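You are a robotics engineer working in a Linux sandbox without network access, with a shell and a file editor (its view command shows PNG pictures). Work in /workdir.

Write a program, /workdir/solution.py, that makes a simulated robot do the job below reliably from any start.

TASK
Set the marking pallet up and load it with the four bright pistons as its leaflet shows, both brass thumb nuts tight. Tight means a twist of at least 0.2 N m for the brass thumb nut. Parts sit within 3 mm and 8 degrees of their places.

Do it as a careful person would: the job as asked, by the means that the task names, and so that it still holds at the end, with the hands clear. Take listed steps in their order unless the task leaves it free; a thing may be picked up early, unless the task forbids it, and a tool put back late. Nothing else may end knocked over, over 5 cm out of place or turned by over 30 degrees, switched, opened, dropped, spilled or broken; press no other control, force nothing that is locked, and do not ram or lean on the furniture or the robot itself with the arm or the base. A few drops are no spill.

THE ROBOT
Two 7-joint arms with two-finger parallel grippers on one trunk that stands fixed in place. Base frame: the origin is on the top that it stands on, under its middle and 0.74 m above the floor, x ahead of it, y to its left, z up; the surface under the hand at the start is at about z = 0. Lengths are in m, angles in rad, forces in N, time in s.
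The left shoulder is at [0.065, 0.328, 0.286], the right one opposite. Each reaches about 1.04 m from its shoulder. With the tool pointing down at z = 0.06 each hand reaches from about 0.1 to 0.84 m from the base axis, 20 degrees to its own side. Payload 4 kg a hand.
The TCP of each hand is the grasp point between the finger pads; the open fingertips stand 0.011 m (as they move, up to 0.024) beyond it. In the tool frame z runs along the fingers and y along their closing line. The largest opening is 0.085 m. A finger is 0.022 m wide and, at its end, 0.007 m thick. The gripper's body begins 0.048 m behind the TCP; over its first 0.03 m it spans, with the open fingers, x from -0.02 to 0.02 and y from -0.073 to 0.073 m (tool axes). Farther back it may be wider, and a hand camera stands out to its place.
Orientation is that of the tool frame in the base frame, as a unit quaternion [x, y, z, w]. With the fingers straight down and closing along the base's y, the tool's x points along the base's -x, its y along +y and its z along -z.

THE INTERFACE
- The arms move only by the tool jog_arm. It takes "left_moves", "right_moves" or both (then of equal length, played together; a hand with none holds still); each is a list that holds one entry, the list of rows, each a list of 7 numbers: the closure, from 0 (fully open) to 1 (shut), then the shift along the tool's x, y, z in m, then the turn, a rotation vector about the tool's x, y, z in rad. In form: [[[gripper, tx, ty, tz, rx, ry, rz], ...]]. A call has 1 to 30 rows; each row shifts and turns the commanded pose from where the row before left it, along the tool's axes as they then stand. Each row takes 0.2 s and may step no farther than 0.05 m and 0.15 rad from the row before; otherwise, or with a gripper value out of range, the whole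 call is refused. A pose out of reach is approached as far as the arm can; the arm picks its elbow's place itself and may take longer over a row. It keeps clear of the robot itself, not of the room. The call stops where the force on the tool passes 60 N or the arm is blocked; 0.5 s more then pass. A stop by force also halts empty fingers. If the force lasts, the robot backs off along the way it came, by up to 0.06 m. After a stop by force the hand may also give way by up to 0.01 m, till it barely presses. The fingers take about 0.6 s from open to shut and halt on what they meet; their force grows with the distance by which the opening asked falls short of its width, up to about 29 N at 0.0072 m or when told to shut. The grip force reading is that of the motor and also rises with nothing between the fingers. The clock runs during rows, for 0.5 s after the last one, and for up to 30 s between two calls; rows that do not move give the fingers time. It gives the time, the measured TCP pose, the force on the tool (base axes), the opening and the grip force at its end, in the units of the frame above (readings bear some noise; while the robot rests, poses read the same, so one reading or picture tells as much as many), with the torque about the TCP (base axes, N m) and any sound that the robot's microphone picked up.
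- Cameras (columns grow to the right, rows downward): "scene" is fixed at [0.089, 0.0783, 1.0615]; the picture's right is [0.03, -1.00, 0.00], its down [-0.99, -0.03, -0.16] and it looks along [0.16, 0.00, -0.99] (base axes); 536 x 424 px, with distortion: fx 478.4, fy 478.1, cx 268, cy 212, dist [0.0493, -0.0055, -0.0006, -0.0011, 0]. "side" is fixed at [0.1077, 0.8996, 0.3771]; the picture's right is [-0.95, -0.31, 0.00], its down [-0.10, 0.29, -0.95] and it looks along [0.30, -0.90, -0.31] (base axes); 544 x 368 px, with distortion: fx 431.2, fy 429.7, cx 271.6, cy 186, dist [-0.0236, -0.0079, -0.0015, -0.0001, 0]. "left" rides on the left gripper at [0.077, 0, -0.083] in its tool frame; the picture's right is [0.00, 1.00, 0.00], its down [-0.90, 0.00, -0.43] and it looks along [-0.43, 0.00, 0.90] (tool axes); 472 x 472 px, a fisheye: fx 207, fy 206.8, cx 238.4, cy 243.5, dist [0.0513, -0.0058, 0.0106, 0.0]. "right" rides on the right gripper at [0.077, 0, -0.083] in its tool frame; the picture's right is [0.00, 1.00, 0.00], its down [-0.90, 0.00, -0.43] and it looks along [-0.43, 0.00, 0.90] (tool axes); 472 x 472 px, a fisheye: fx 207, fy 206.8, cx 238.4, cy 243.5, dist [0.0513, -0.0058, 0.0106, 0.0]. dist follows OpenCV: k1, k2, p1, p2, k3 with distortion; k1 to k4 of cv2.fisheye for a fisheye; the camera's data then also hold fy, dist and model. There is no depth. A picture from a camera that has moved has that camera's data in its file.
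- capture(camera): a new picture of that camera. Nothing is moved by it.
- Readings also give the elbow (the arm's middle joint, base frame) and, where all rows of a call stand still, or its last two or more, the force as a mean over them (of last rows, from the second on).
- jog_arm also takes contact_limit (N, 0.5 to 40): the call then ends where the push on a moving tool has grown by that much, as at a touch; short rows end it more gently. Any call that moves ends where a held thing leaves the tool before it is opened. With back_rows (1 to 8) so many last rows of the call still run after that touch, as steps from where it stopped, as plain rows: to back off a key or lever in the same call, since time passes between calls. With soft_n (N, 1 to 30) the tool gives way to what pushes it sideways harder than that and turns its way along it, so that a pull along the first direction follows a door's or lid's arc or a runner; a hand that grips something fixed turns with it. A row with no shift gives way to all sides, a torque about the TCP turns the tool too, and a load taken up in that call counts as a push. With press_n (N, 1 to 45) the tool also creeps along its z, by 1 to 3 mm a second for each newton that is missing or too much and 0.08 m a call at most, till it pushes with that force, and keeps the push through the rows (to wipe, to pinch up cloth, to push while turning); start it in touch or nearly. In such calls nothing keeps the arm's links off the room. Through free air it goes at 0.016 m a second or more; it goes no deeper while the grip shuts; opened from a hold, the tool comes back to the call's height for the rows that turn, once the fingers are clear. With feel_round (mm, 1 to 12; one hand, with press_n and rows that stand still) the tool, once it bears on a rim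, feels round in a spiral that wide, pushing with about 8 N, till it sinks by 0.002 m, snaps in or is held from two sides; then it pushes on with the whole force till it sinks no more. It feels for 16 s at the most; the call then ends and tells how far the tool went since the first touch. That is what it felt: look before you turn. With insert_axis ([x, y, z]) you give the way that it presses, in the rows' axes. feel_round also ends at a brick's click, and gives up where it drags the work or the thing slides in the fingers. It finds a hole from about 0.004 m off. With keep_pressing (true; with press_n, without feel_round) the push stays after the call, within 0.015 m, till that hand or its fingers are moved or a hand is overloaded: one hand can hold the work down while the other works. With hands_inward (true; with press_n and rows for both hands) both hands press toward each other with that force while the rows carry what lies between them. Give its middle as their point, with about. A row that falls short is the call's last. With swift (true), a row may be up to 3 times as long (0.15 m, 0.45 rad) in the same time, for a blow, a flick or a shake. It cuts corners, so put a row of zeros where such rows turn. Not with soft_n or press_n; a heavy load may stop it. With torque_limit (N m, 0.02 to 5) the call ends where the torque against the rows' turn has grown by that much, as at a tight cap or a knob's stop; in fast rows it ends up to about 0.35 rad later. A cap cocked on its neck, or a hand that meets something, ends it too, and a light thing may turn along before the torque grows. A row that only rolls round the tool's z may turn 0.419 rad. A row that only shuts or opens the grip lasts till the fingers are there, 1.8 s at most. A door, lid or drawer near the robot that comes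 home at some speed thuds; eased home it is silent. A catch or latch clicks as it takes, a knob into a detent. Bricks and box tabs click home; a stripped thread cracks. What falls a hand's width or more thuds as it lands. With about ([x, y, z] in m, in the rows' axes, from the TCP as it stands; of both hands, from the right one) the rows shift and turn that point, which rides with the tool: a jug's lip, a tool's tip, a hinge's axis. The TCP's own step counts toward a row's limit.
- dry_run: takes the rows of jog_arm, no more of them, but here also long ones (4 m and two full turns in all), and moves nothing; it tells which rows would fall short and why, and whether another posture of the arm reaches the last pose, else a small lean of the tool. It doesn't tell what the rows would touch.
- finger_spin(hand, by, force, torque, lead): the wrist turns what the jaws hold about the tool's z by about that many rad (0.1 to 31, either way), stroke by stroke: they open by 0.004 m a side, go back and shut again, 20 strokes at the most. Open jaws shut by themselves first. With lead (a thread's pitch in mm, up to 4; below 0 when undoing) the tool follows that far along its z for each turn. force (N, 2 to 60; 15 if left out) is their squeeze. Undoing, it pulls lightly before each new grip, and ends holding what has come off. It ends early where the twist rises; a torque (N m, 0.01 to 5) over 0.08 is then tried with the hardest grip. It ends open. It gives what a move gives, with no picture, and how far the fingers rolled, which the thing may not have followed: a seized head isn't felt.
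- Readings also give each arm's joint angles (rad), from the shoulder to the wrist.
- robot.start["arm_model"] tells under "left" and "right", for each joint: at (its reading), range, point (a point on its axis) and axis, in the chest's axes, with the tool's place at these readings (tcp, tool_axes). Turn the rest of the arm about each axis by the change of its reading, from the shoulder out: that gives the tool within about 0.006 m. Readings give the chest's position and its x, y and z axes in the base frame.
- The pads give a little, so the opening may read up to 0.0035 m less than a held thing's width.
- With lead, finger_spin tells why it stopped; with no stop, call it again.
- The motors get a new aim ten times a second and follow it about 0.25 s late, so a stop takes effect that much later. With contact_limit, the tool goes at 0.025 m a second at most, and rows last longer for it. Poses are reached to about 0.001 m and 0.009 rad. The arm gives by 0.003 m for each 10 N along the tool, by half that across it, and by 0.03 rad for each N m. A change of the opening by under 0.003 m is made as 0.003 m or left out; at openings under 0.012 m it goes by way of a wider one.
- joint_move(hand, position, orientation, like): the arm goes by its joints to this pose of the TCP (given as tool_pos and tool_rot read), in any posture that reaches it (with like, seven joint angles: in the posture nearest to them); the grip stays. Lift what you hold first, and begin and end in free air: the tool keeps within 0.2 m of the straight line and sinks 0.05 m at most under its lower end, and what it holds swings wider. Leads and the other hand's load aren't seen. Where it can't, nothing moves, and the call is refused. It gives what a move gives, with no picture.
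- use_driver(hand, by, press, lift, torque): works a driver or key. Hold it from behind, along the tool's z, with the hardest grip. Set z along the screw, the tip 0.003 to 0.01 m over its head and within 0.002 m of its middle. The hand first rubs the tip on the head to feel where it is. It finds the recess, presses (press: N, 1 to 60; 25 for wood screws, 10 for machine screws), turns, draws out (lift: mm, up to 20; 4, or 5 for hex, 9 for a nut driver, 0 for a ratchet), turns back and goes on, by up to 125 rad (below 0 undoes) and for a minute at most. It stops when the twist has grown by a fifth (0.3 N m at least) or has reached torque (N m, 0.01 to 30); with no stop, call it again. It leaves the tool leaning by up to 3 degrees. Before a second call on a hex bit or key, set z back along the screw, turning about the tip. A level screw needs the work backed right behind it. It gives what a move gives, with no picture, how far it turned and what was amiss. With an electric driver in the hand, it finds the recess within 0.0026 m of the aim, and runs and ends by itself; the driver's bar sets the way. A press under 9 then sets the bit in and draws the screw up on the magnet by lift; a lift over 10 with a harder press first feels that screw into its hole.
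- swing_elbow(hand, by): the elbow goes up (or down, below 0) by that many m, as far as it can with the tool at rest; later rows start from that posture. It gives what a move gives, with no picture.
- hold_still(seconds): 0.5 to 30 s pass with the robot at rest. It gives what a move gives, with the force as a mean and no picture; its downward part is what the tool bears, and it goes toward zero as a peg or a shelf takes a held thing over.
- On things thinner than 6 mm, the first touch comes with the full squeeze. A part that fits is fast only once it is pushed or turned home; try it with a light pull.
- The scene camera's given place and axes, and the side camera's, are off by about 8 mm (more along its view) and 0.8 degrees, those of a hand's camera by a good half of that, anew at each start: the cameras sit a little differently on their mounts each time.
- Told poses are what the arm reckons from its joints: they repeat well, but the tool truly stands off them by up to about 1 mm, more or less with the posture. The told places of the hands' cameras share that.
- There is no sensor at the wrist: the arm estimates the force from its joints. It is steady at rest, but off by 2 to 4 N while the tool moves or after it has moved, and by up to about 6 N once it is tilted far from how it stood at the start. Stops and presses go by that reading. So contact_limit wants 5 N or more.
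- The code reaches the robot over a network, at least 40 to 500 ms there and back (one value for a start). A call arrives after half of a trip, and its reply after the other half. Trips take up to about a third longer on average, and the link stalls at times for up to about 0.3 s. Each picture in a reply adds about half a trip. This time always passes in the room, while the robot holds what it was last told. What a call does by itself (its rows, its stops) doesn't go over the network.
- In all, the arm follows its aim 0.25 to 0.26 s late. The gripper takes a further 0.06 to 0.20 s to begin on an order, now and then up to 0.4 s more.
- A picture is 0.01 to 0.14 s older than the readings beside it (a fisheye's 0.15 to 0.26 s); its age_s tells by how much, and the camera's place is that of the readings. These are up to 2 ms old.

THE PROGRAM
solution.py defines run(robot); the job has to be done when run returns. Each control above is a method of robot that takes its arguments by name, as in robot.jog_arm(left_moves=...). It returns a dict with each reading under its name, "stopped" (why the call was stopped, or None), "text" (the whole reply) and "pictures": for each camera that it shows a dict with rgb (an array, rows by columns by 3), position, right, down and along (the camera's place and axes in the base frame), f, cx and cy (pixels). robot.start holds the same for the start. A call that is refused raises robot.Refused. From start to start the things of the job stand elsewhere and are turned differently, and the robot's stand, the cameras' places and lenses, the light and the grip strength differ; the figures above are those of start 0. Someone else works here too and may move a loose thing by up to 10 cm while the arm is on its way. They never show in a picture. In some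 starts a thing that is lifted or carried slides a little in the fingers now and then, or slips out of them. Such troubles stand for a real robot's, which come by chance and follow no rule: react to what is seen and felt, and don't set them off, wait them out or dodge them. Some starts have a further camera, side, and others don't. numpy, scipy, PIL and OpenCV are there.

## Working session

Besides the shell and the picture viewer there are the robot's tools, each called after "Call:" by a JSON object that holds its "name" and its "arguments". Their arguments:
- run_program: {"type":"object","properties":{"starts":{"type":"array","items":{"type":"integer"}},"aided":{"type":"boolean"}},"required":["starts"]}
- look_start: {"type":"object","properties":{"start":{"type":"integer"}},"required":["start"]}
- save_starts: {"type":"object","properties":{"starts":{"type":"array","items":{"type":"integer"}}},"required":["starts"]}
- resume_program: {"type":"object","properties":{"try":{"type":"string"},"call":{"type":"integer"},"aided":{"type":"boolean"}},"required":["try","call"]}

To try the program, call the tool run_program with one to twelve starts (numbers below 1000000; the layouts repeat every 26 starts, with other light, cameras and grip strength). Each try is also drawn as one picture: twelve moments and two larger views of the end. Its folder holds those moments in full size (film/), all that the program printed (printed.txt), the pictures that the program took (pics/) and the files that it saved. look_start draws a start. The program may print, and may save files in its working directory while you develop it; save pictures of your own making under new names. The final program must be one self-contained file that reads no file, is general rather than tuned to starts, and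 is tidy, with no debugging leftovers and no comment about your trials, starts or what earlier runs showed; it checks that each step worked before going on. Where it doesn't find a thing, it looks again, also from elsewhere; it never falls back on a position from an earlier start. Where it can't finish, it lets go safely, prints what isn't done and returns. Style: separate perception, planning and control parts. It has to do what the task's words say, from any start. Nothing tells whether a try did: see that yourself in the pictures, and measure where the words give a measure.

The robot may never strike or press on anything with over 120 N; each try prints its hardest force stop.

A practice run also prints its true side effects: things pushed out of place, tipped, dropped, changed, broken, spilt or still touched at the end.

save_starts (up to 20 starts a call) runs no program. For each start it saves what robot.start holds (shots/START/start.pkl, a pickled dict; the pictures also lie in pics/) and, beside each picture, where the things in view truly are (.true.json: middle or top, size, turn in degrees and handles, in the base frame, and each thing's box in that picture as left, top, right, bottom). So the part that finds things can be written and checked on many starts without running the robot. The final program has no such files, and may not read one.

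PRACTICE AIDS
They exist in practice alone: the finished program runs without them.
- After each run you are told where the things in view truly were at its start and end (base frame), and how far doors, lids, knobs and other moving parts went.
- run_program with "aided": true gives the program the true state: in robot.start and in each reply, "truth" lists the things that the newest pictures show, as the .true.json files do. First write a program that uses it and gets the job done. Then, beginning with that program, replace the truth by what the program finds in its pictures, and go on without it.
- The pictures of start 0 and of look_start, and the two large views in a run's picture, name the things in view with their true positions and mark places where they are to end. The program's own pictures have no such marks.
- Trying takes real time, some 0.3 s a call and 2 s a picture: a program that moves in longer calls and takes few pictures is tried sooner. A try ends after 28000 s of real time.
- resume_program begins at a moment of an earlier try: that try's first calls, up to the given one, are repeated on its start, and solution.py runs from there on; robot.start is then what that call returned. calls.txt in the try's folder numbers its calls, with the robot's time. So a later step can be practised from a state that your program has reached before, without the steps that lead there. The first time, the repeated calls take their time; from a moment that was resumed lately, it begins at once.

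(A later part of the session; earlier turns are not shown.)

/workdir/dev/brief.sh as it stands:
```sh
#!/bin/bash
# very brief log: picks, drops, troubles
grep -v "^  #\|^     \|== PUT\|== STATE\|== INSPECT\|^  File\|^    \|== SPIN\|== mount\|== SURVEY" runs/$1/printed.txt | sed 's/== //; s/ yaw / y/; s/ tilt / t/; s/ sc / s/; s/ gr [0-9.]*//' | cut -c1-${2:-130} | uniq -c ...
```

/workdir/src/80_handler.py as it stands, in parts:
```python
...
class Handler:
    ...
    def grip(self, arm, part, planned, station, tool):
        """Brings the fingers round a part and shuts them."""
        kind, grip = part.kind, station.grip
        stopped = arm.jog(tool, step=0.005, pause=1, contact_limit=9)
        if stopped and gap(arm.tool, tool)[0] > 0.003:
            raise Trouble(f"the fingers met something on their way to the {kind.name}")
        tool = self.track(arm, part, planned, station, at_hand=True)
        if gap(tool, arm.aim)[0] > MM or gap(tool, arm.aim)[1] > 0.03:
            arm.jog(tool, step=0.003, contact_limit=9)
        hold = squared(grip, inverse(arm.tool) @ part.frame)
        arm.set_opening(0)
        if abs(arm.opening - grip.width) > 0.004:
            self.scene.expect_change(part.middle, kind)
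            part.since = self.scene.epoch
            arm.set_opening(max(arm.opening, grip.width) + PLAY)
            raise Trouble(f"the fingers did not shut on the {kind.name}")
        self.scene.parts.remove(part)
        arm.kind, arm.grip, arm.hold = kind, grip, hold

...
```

```bash
cd /workdir; bash dev/brief.sh 034_start82 170; awk '/STATE.*index/{f=1} /STATE.*wide/{f=0} f' runs/034_start82/printed.txt | grep -v "capture$\|pallet sup" | cut -c1-170 | sed 's/contact_limit/cl/' > tmp/l82; wc -l tmp/l82; grep -n "seated\|PICK\|^     [+-]" tmp/l82 | cut -c1-190
```

```text
PICK blue spigot (255.5 560.3 20.0) y-1.0 t0.0 s1.02 S left cost 0.6 pitch 0 grip 0 goal 1.8s
PICK blue spigot (325.1 463.1 20.1) y-0.0 t0.3 s0.90 L left cost 0.9 pitch 0 grip 0 goal 0.3s
PICK red spigot (142.2 436.1 11.0) y-164.6 t11.9 s1.02 L left cost 2.7 pitch 22 grip 0 goal 5.0s
PICK red spigot (181.8 325.1 10.0) y-97.5 t0.0 s0.96 S right cost 2.1 pitch 0 grip 0 goal 5.2s
PICK index pin (348.9 623.2 16.0) y-0.9 t0.0 s1.12 S left cost 0.7 pitch 0 grip 0 goal 3.4s
the index pin slipped out of the fingers
PICK index pin (452.4 334.1 34.0) y7.7 t0.0 s0.68 S left cost 0.5 pitch 0 grip 0 goal 0.7s
the index pin is not where it was seen
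PICK index pin (452.3 332.8 18.0) y-0.0 t0.0 s0.99 S left cost 1.2 pitch 0 grip 0 goal 2.0s
PICK index pin (176.4 520.3 16.0) y-0.6 t0.0 s1.06 S left cost 1.4 pitch 8 grip 0 goal 4.0s
PICK index pin (290.7 642.2 16.0) y2.1 t0.0 s1.03 S left cost 1.2 pitch 8 grip 0 goal 2.6s
PICK index pin (523.3 468.3 7.8) y88.2 t70.0 s0.93 S left cost 9.0 pitch 90 grip 0 STAGE70 46.1s
PICK index pin (556.5 555.9 6.9) y179.9 t89.5 s0.79 L left cost 6.9 pitch 50 grip 0 goal 1.1s
the index pin is not where it was seen
PICK index pin (557.7 570.9 6.4) y1.2 t76.0 s0.69 L left cost 5.6 pitch 60 grip 0 goal 1.3s
the index pin is not where it was seen
PICK index pin (556.8 555.6 7.9) y-179.0 t93.9 s0.85 L left cost 7.3 pitch 60 grip 0 goal 0.9s
the index pin slipped out of the fingers
PICK index pin (558.2 568.5 6.9) y85.8 t89.4 s0.82 L left cost 8.0 pitch 90 grip 0 STAGE89 39.9s
PICK index pin (490.2 132.8 7.5) y179.5 t92.1 s0.85 L left cost 6.9 pitch 40 grip 0 goal 1.0s
the fingers did not shut on the index pin
PICK index pin (490.9 132.0 6.8) y-179.7 t91.8 s0.95 L left cost 7.3 pitch 50 grip 0 goal 0.6s
the index pin is not where it was seen
PICK index pin (490.2 204.8 6.8) y-175.9 t90.0 s0.92 S left cost 6.8 pitch 40 grip 0 goal 1.0s
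PICK index pin (490.2 143.3 14.7) y-3.2 t1.0 s0.92 S left cost 1.2 pitch 15 grip 0 goal 1.8s
PICK wide piston (247.8 104.4 -0.0) y-62.1 t0.0 s1.09 S bore 4.0 left cost 0.4 pitch 8 grip 0 goal 1.2s
PICK wide piston (111.0 -71.4 0.0) y21.4 t0.0 s0.96 S bore 1.3 left cost 0.5 pitch 8 grip 0 goal 0.7s
the wide piston slipped out of the fingers
PICK wide piston (138.7 -30.5 25.7) y-127.2 t90.0 s1.03 S bore 0.0 left cost 9.2 pitch 110 grip 0 STAGE90 139.5s
PICK wide piston (256.7 -83.6 25.4) y148.5 t89.2 s1.16 L bore 0.0 left cost 6.1 pitch 40 grip 0 STAGE0 7.4s
PICK wide piston (289.6 -50.9 -0.9) y-43.9 t0.1 s1.05 S bore 2.1 left cost 0.4 pitch 8 grip 0 goal 0.6s
PICK narrow piston (132.2 213.1 -0.0) y-32.0 t0.0 s1.11 S bore 6.8 left cost 2.7 pitch 30 grip 0 goal 5.7s
PICK narrow piston (158.6 29.1 0.0) y74.0 t0.0 s0.97 S bore 9.5 left cost 0.5 pitch 8 grip 0 goal 0.6s
PICK key (459.7 443.6 20.0) y90.8 t0.0 s1.04 S left cost 0.7 pitch 0 grip 0 goal 1.4s
PICK spacer sleeve (438.2 570.8 20.0) y0.6 t0.0 s1.03 S left cost 0.3 pitch 0 grip 0 goal 1.1s
PICK spacer sleeve (438.3 522.6 20.0) y1.6 t0.0 s1.07 S left cost 0.3 pitch 0 grip 0 goal 0.6s
PICK mask plate (428.1 -18.5 0.0) y104.4 t0.0 s1.04 S left cost 0.5 pitch 0 grip 0 goal 0.8s
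PICK thumb nut (486.3 514.2 20.0) y-2.6 t0.0 s0.95 S left cost 0.6 pitch 0 grip 0 goal 0.8s
TWIST 0.280
PICK thumb nut (486.4 570.1 20.0) y-5.1 t0.0 s0.81 S left cost 0.7 pitch 0 grip 0 goal 0.6s
TWIST 0.260
The pallet is set up and loaded; both nuts are tight.
real 1655 s cpu 394 s calls 723
294 tmp/l82
2:== PICK index pin (348.9 623.2 16.0) yaw -0.9 tilt 0.0 sc 1.12 gr 0.63 S left cost 0.7 pitch 0 grip 0 goal 3.4s
24:     + index pin (446.4 320.3 30.6) yaw 156.0 tilt 45.0 sc 0.70 gr 1.28 S
27:== PICK index pin (452.4 334.1 34.0) yaw 7.7 tilt 0.0 sc 0.68 gr 0.85 S left cost 0.5 pitch 0 grip 0 goal 0.7s
40:== PICK index pin (452.3 332.8 18.0) yaw -0.0 tilt 0.0 sc 0.99 gr 0.92 S left cost 1.2 pitch 0 grip 0 goal 2.0s
61:     seated index pin (441.2 305.7 24.2) yaw -47.7 tilt 0.1 sc 0.83 gr 0.86 S vs release d [-1.  -1.3  0.2] r [-0.1 -0.   0. ] vs goal d [-0.1  1.6  0.2] r [0.  0.1 0. ]
65:== PICK index pin (176.4 520.3 16.0) yaw -0.6 tilt 0.0 sc 1.06 gr 0.99 S left cost 1.4 pitch 8 grip 0 goal 4.0s
87:     seated index pin (439.9 225.1 23.7) yaw -47.8 tilt 0.1 sc 0.74 gr 0.82 S vs release d [ 0.8 -0.3 -0.3] r [0.1 0.1 0. ] vs goal d [-0.7 -0.3 -0.3] r [ 0.  -0.1  0. ]
91:== PICK index pin (290.7 642.2 16.0) yaw 2.1 tilt 0.0 sc 1.03 gr 0.84 S left cost 1.2 pitch 8 grip 0 goal 2.6s
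112:     seated index pin (275.6 231.9 24.0) yaw 30.5 tilt 0.1 sc 0.92 gr 0.86 S vs release d [-0.2 -0.1  0. ] r [ 0.1 -0.   0. ] vs goal d [ 0.2 -0.1  0. ] r [-0.   0.1  0. 
116:== PICK index pin (523.3 468.3 7.8) yaw 88.2 tilt 70.0 sc 0.93 gr 0.69 S left cost 9.0 pitch 90 grip 0 STAGE70 46.1s
136:     seated index pin (561.2 551.9 5.6) yaw -170.2 tilt 69.9 sc 0.26 gr 0.87 L vs release d [-0.7  0.1  0.2] r [-0.6 -2.  -0.8] vs goal 
140:== PICK index pin (556.5 555.9 6.9) yaw 179.9 tilt 89.5 sc 0.79 gr 0.83 L left cost 6.9 pitch 50 grip 0 goal 1.1s
146:== PICK index pin (557.7 570.9 6.4) yaw 1.2 tilt 76.0 sc 0.69 gr 0.92 L left cost 5.6 pitch 60 grip 0 goal 1.3s
152:== PICK index pin (556.8 555.6 7.9) yaw -179.0 tilt 93.9 sc 0.85 gr 0.89 L left cost 7.3 pitch 60 grip 0 goal 0.9s
168:     + index pin (558.2 568.5 6.9) yaw 85.8 tilt 89.4 sc 0.82 gr 1.00 L
169:== PICK index pin (558.2 568.5 6.9) yaw 85.8 tilt 89.4 sc 0.82 gr 1.00 L left cost 8.0 pitch 90 grip 0 STAGE89 39.9s
189:     seated index pin (490.2 132.6 7.0) yaw 179.4 tilt 89.8 sc 0.85 gr 0.83 L vs release d [-0.1 -0.1  1. ] r [ 0.  -1.2 -0. ] vs goal 
198:== PICK index pin (490.2 132.8 7.5) yaw 179.5 tilt 92.1 sc 0.85 gr 0.81 L left cost 6.9 pitch 40 grip 0 goal 1.0s
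205:     - index pin (490.9 132.0 6.8) yaw -179.7 tilt 91.8 sc 0.95 gr 0.93 L
217:== PICK index pin (490.9 132.0 6.8) yaw -179.7 tilt 91.8 sc 0.95 gr 0.93 L left cost 7.3 pitch 50 grip 0 goal 0.6s
220:     + index pin (490.2 204.8 6.8) yaw -175.9 tilt 90.0 sc 0.92 gr 0.61 S
221:     - index pin (490.9 132.0 6.8) yaw -179.7 tilt 91.8 sc 0.95 gr 0.93 L
230:== PICK index pin (490.2 204.8 6.8) yaw -175.9 tilt 90.0 sc 0.92 gr 0.61 S left cost 6.8 pitch 40 grip 0 goal 1.0s
253:     seated index pin (490.3 141.6 14.7) yaw -0.8 tilt 1.0 sc 0.86 gr 0.75 S vs release d [-0.3  1.7 -0.4] r [ 0.  -0.4 -0.5] vs goal 
262:== PICK index pin (490.2 143.3 14.7) yaw -3.2 tilt 1.0 sc 0.92 gr 0.72 S left cost 1.2 pitch 15 grip 0 goal 1.8s
287:     seated index pin (280.1 312.7 24.0) yaw 80.6 tilt 0.1 sc 0.69 gr 0.92 S vs release d [ 1.1 -0.8  0. ] r [-0.  -0.1  0. ] vs goal d [-1.   0.9  0. ] r [0.  0.1 0. ]
```

```bash
cd /workdir; sed -n '8,64p;262,294p' tmp/l82
```

```text
  #148 l jog_a  [348.9 623.4 114.2] e[ 0.   0.2 -0. ] F[ 1.3 -0.4 -0.3] op 40.0 t 411 
     focus index pin (348.8 623.0 16.0) yaw -1.2 tilt 0.0 sc 0.99 gr 0.90 S d [-0.1 -0.2  0. ] r [ 0.   0.  -0.4]
  #150 l jog_a  [348.9 623.4 114.2] e[ 0.1  0.4 -0. ] F[ 1.3 -0.5 -0.4] op 40.0 t 414 
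  #151 l jog_a {'cl': 9} [348.7 623.1  44.1] e[-0.1  0.1 -0.1] F[ 0.7 -0.6  0.1] op 40.0 t 418 
     focus index pin (348.8 623.1 16.0) yaw -0.4 tilt 0.0 sc 1.04 gr 0.61 S d [0. 0. 0.] r [0.  0.  0.8]
  #153 l jog_a  [348.8 623.2  44.3] e[0.  0.2 0.1] F[ 0.8 -0.6  0.1] op 14.0 t 420 
  #154 l jog_a  [348.1 622.7 163.8] e[-0.7 -0.3 -0.4] F[ 1.  -0.1  0.1] op 14.0 t 422 
== PUT (443.1 306.1 24.0) yaw -92.5 tilt 0.0 cost 0.7
  #155 l joint  [447.  360.5 164.3] e F[0.5 0.4 0.5] op 0.0 t 425 heard: thud | stopped: the held thing left the tool; the commanded pose is now the measured one
the index pin slipped out of the fingers
== STATE 155 index pin
== INSPECT
  #156 l joint  [436.7 170.8 154.4] e F[0.  0.2 0.4] op 0.0 t 435 
  #157 l jog_a  [436.7 170.9 154.4] e[ 0.1 -0.7  0.1] F[0.  0.3 0.3] op 84.8 t 436 
  #159 l joint  [436.1 366.8 153.8] e F[ 1.  -0.6  0.4] op 84.8 t 454 
  #160 l jog_a  [436.1 366.8 153.9] e[-0.5 -0.  -0.4] F[ 0.9 -0.6  0.3] op 84.8 t 455 
     + index pin (446.4 320.3 30.6) yaw 156.0 tilt 45.0 sc 0.70 gr 1.28 S
  #162 l joint  [524.3 360.7 136.6] e F[1.5 0.4 1. ] op 84.8 t 459 
  #163 l jog_a  [524.1 360.5 136.9] e[ 0.1 -0.  -0.1] F[1.5 0.4 1.2] op 84.8 t 460 
== PICK index pin (452.4 334.1 34.0) yaw 7.7 tilt 0.0 sc 0.68 gr 0.85 S left cost 0.5 pitch 0 grip 0 goal 0.7s
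  #165 l joint  [452.4 334.  132.7] e F[ 1.3 -1.1  0.9] op 84.8 t 468 
  #166 l jog_a  [452.4 333.9 132.5] e[-0.  -0.2  0.3] F[ 1.4 -1.7 -0.1] op 39.7 t 469 
     focus index pin (451.6 330.3 30.6) yaw 165.6 tilt 45.0 sc 0.62 gr 0.92 S d [-1.3 -3.7 -3.4] r [ 11.9  60.9 147.1]
the index pin is not where it was seen
== STATE 167 index pin
== INSPECT
  #168 l joint  [436.7 171.7 154.4] e F[ 0.4 -0.1  1.2] op 39.7 t 484 
  #169 l jog_a  [436.7 171.7 154.4] e[0.1 0.3 0.1] F[ 0.5 -0.2  1.2] op 84.8 t 486 
  #171 l joint  [436.6 366.8 154.1] e F[ 0.5 -1.5  0.6] op 84.8 t 503 
  #172 l jog_a  [436.6 366.9 153.9] e[ 0.   0.2 -0.4] F[ 0.9 -1.2  0.6] op 84.8 t 504 
  #174 l joint  [451.9 257.  137.1] e F[ 3.3 -1.2  1.3] op 84.8 t 510 
  #175 l jog_a  [452.  257.2 137.1] e[-0.4  0.1  0.1] F[ 3.2 -1.2  1.3] op 84.8 t 511 
== PICK index pin (452.3 332.8 18.0) yaw -0.0 tilt 0.0 sc 0.99 gr 0.92 S left cost 1.2 pitch 0 grip 0 goal 2.0s
  #177 l joint  [454.6 334.9 118.9] e F[ 1.9 -1.8  0.3] op 84.8 t 518 
  #178 l jog_a  [454.7 335.1 118.7] e[-0.1 -0.2 -0. ] F[ 1.9 -0.1 -0.1] op 40.0 t 519 
     focus index pin (452.4 332.8 18.0) yaw -0.4 tilt 0.0 sc 1.00 gr 0.92 S d [ 0.1 -0.   0. ] r [ 0.  -0.  -0.4]
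  #180 l jog_a  [454.8 335.2 118.7] e[-0.1 -0.1 -0. ] F[1.9 0.  0. ] op 40.0 t 522 
  #181 l jog_a {'cl': 9} [454.9 335.3  47.8] e[ 0.   0.  -0.9] F[1.8 0.4 0.1] op 40.0 t 526 
     focus index pin (452.4 333.0 18.0) yaw -0.6 tilt 0.0 sc 0.79 gr 0.62 S d [-0.   0.2  0. ] r [-0.   0.  -0.2]
  #183 l jog_a  [455.  335.3  48. ] e[ 0.1  0.  -0.7] F[1.8 0.5 0.1] op 14.0 t 528 
  #184 l jog_a  [455.  335.3 166.5] e[ 0.1  0.  -0.2] F[ 2.2 -1.  -1.3] op 14.0 t 531 
== PUT (442.9 305.8 24.0) yaw -47.7 tilt 0.0 cost 0.3
  #185 l joint  [446.4 305.6 165.5] e F[ 2.6 -0.8 -0.8] op 14.0 t 534 
  #186 l jog_a  [446.4 305.7 165.6] e[ 0.1  0.  -0.2] F[ 2.6 -0.8 -0.7] op 14.0 t 535 
     held sup 0.64 n 51 shift [-0.3 -0.6 -1.2] rot [ 0.1 -0.9  0. ]
  #188 l jog_a  [446.4 305.5 165. ] e[-0.   0.5 -0.8] F[ 2.5 -1.8 -0.2] op 14.0 t 537 
  #189 l jog_a {'cl': 12} [445.7 305.   76.2] e[-0.7 -0.   0.5] F[2.2 0.7 0.6] op 14.0 t 542 
     held sup 0.68 n 65 shift [-0.2 -0.1 -0.2] rot [-0.  -0.7 -0. ]
     tab hole off by [ 0.3 -0.2 -0. ]
  #191 l jog_a  [445.7 305.   76.4] e[-0.4  0.1  0.8] F[2.3 0.5 0.7] op 14.0 t 544 
  #192 l jog_a {'cl': 8} [444.5 305.1  54.1] e[-1.6  0.2  3.5] F[1.7 0.3 1.3] op 14.0 t 547 stopped in row 9: TOUCH
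  #193 l jog_a  [444.6 305.1  54. ] e[-1.5  0.2 -0.1] F[1.8 0.4 0.8] op 22.7 t 548 
  #194 l jog_a  [444.8 304.4 104.4] e[-1.3 -0.5  0.3] F[ 1.6 -0.6 -0.3] op 22.7 t 550 
     seated index pin (441.2 305.7 24.2) yaw -47.7 tilt 0.1 sc 0.83 gr 0.86 S vs release d [-1.  -1.3  0.2] r [-0.1 -0.   0. ] vs goal d [-0.1  1.6  0.2] r [0.  0.1 0. ]
     tab hole off by [ 0.2 -0.5 -0. ]
  #196 l jog_a  [444.5 304.5 166.6] e[-1.6 -0.4  0.8] F[ 1.9 -1.  -1.1] op 22.7 t 553 
== STATE 196 index pin
== PICK index pin (490.2 143.3 14.7) yaw -3.2 tilt 1.0 sc 0.92 gr 0.72 S left cost 1.2 pitch 15 grip 0 goal 1.8s
  #355 l joint  [483.  164.5 110.3] e F[0.5 0.3 0.4] op 85.3 t 1099 
  #356 l jog_a  [483.  164.5 110.5] e[-0.4  0.6  0.4] F[0.4 0.3 0.5] op 39.7 t 1101 
     focus index pin (490.0 142.8 14.7) yaw -5.7 tilt 1.0 sc 1.09 gr 0.90 S d [-0.2 -0.5  0. ] r [-0.  -0.  -2.5]
  #358 l jog_a  [483.5 162.9 110.6] e[ 0.4 -0.6  0.5] F[1.2 0.7 0.4] op 39.7 t 1103 
  #359 l jog_a {'cl': 9} [488.9 147.1  42.2] e[ 0.4  0.1 -0.1] F[0.5 0.  0.6] op 39.7 t 1107 
     focus index pin (490.2 142.7 14.7) yaw -6.9 tilt 1.0 sc 1.04 gr 0.61 S d [ 0.1 -0.1 -0. ] r [-0.  -0.  -1.2]
  #361 l jog_a  [488.9 147.2  42.3] e[ 0.4  0.2 -0. ] F[ 0.6 -0.1  0.6] op 14.0 t 1109 
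  #362 l jog_a  [488.5 147.3 164. ] e[-0.   0.3  0.3] F[2.4 0.4 1.1] op 14.0 t 1112 
== PUT (279.0 312.3 24.0) yaw -114.3 tilt 0.0 cost 1.0
  #363 l joint  [284.1 311.8 164. ] e F[1.2 0.5 1.3] op 14.0 t 1118 
  #364 l jog_a  [284.1 311.8 163.8] e[ 0.2 -0.3  0.3] F[1.2 0.7 1.3] op 14.0 t 1119 
     held sup 0.79 n 78 shift [ 0.5 -0.7  5.4] rot [ -0.  -45.4  -0. ]
== PUT (279.1 311.9 24.0) yaw 80.8 tilt 0.0 cost 1.7
  #366 l joint  [291.9 315.3 165.1] e F[1.4 2.4 1.5] op 14.0 t 1130 
  #367 l jog_a  [291.9 315.4 165.2] e[-0.3 -0.2 -0.3] F[1.4 2.3 1.4] op 14.0 t 1130 
     held sup 0.83 n 71 shift [-1.4  1.1  1.4] rot [ 0.  -1.2  0. ]
  #369 l jog_a  [293.1 314.6 165.1] e[ 0.6  0.3 -0.4] F[0.6 2.3 0.3] op 14.0 t 1132 
  #370 l jog_a {'cl': 12} [292.6 314.3  78.2] e[ 0.1 -0.   0.1] F[0.8 1.3 1.1] op 14.0 t 1137 
     held sup 0.78 n 71 shift [-0.1  0.2  0.1] rot [-0.  -0.6  0. ]
     tab hole off by [ 0.4  0.1 -0. ]
  #372 l jog_a  [293.5 315.2  78.3] e[0.7 0.9 0.2] F[1.4 1.8 0.6] op 14.0 t 1139 
  #373 l jog_a {'cl': 8} [294.  314.8  55.4] e[1.2 0.5 2.3] F[1.2 1.1 1.2] op 14.0 t 1142 stopped in row 9: TOUCH
  #374 l jog_a  [294.1 314.8  56.1] e[1.3 0.5 0.7] F[1.1 1.1 1.2] op 22.7 t 1143 
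  #375 l jog_a  [293.3 314.8 106.6] e[0.5 0.5 1.2] F[1.  1.5 1.4] op 22.7 t 1145 
     seated index pin (280.1 312.7 24.0) yaw 80.6 tilt 0.1 sc 0.69 gr 0.92 S vs release d [ 1.1 -0.8  0. ] r [-0.  -0.1  0. ] vs goal d [-1.   0.9  0. ] r [0.  0.1 0. ]
     tab hole off by [ 0.2 -0.1 -0. ]
  #377 l jog_a  [293.8 314.4 165.5] e[ 0.5 -0.4 -0. ] F[1.5 2.3 1.1] op 22.7 t 1148 
== INSPECT
  #378 l joint  [436.4 170.7 153.9] e F[ 1.7 -0.5  0.3] op 22.7 t 1151 
  #379 l jog_a  [436.5 171.1 154.8] e[-0.   0.2  0.5] F[0.6 0.4 1.3] op 85.3 t 1152 
  #381 l joint  [436.7 365.7 154. ] e F[1.4 0.9 0.7] op 85.3 t 1170 
  #382 l jog_a  [436.7 365.7 154.1] e[ 0.2 -0.4 -0.2] F[1.5 0.9 0.7] op 85.3 t 1171 
```

View /workdir/runs/034_start82/film.png

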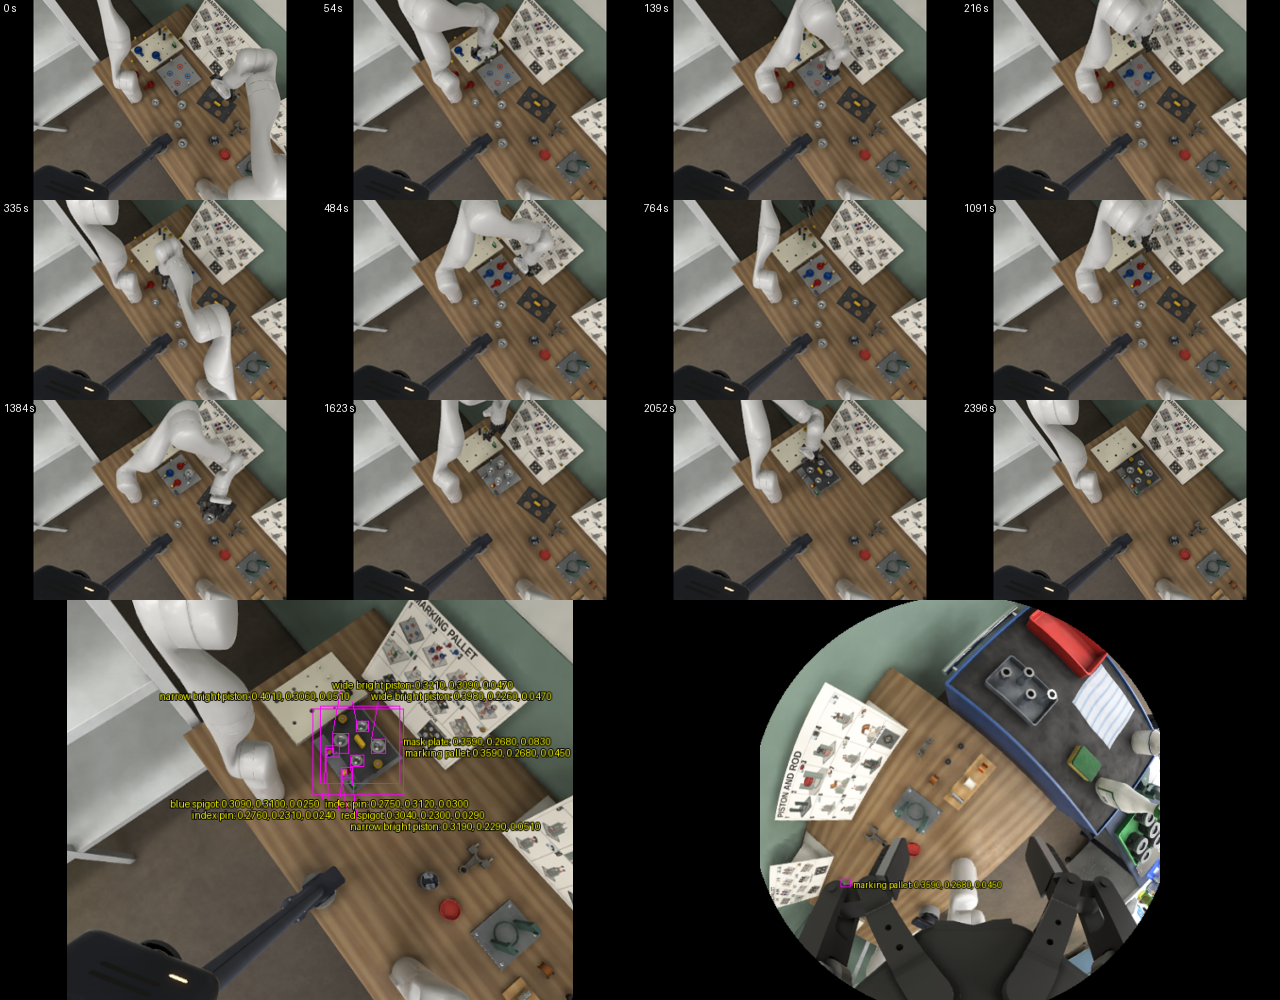

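```bash
cd /workdir; cat dev/pic.py; python3 dev/pic.py 034_start82 176 182 190 195 365 368 371 376 --crop 140 150 340 350; sed -n '230,261p' tmp/l82
```

```text
"""python3 dev/pic.py run call1 call2 ... [--crop x0 y0 x1 y1] -> tmp/p.png"""
import sys; exec(open('/workdir/dev/replay.py').read())
a=sys.argv[1:]; box=None
if '--crop' in a: i=a.index('--crop'); box=[int(v) for v in a[i+1:i+5]]; a=a[:i]
d='/workdir/runs/'+a[0]; log=load_log(d); import re
off=0
m=re.search(r'#(\d+)',open(d+'/printed.txt').read()); off=int(m.group(1))-1
ims=[]
for n in a[1:]:
    name,kw,r=log[int(n)-off]; im=cv2.imread(PICS[list(r['pictures'].values())[0]['rgb']])
    if box: im=im[box[1]:box[3],box[0]:box[2]]
    s=(1500//min(len(a)-1,3) if len(a)>2 else 900)/im.shape[1]; im=cv2.resize(im,None,fx=s,fy=s,interpolation=cv2.INTER_CUBIC)
    im=(255*(im/255.)**.75).astype(np.uint8); cv2.putText(im,n,(5,22),0,.7,(0,0,255),2); ims.append(im)
c=min(3,len(ims))
while len(ims)%c: ims.append(0*ims[0])
cv2.imwrite('/workdir/tmp/p.png',np.vstack([np.hstack(ims[i:i+c]) for i in range(0,len(ims),c)]))
== PICK index pin (490.2 204.8 6.8) yaw -175.9 tilt 90.0 sc 0.92 gr 0.61 S left cost 6.8 pitch 40 grip 0 goal 1.0s
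  #327 l joint  [437.  316.8 115.8] e F[ 2.  -0.3 -0.6] op 85.3 t 1008 
  #328 l joint  [485.  279.3  70.5] e F[0.4 0.4 0.2] op 85.3 t 1017 
  #329 l jog_a  [485.1 279.3  70.6] e[0.2 0.1 0.2] F[0.4 0.4 0.2] op 22.7 t 1019 
     focus index pin (490.4 205.2 6.8) yaw -174.9 tilt 90.0 sc 0.97 gr 0.92 S d [-0.3  0.   0.3] r [-0.  1.  0.]
  #331 l jog_a  [484.1 279.9  70.4] e[0.3 0.4 0. ] F[ 1.6 -0.6  0.7] op 22.7 t 1022 
  #332 l jog_a {'cl': 9} [488.6 226.   25.4] e[ 0. -0.  0.] F[ 0.9 -1.   0.6] op 22.7 t 1026 
     focus index pin (490.4 205.6 6.8) yaw -174.2 tilt 90.0 sc 0.94 gr 0.63 S d [-0.   0.   0.4] r [-0.   0.7  0. ]
  #334 l jog_a  [488.7 226.1  25.4] e[0.1 0.1 0. ] F[ 0.9 -0.9  0.5] op 14.0 t 1028 
  #335 l jog_a  [488.7 226.7 145.7] e[0.1 0.7 0.3] F[-0.2  1.9  1. ] op 14.0 t 1031 
== PUT None
== PUT (490.0 140.0 16.0) yaw -0.2 tilt 0.0 cost 41.5
  #336 REFUSED joint_move it found no way there; nothing moved
  #337 l joint  [489.5 192.2 148.4] e F[ 1.3 -0.4  0.4] op 14.0 t 1037 
  #338 l joint  [489.9 158.8 156. ] e F[ 1.4 -0.8  1.4] op 14.0 t 1043 
  #339 l jog_a  [490.  158.8 156. ] e[ 0.   0.2 -0.5] F[ 1.2 -0.7  1.2] op 14.0 t 1044 
     held sup 0.78 n 62 shift [-0.6  0.1  3. ] rot [-0.   1.6  0. ]
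  #341 l jog_a  [490.4 161.2 156.5] e[ 0.5 -0.1  0. ] F[ 1.1 -0.8  0.1] op 14.0 t 1046 
  #342 l jog_a {'cl': 12} [489.8 161.3  46.3] e[-0.1 -0.   1.5] F[ 0.1 -0.6  1.5] op 14.0 t 1052 
     held sup 0.79 n 70 shift [-0.5  0.4  0.5] rot [-0.  1.  0.]
  #344 l jog_a {'cl': 8} [490.1 161.8  36.8] e[0.2 0.5 5.4] F[-0.3  0.5  2.9] op 14.0 t 1055 stopped in row 5: TOUCH
  #345 l jog_a  [490.1 161.7  36.7] e[ 0.2  0.4 -0.1] F[-0.3  0.1  1.8] op 22.7 t 1056 
  #346 l jog_a  [490.  161.8  86.4] e[ 0.1  0.5 -0.4] F[ 0.4 -0.5  0.3] op 22.7 t 1058 
     seated index pin (490.3 141.6 14.7) yaw -0.8 tilt 1.0 sc 0.86 gr 0.75 S vs release d [-0.3  1.7 -0.4] r [ 0.  -0.4 -0.5] vs goal 
     focus index pin (490.2 143.3 14.7) yaw -3.2 tilt 1.0 sc 0.92 gr 0.72 S d [-0.1  1.6 -0. ] r [-0.  -0.  -2.4]
  #348 l jog_a  [489.7 162.2 155.8] e[-0.2  0.9 -0.7] F[ 2.3 -0.1  1.6] op 22.7 t 1060 
== STATE 348 index pin
== INSPECT
  #349 l joint  [436.5 171.5 154. ] e F[ 0.7  0.2 -0.5] op 22.7 t 1072 
  #350 l jog_a  [436.5 171.5 154. ] e[ 0.  -0.2 -0.3] F[ 0.6  0.1 -0.3] op 85.3 t 1073 
  #352 l joint  [436.4 366.6 153.9] e F[1.2 0.6 1.7] op 85.3 t 1091 
  #353 l jog_a  [436.5 366.6 154. ] e[ 0.  -0.3 -0.3] F[1.2 0.6 1.9] op 85.3 t 1092 
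```

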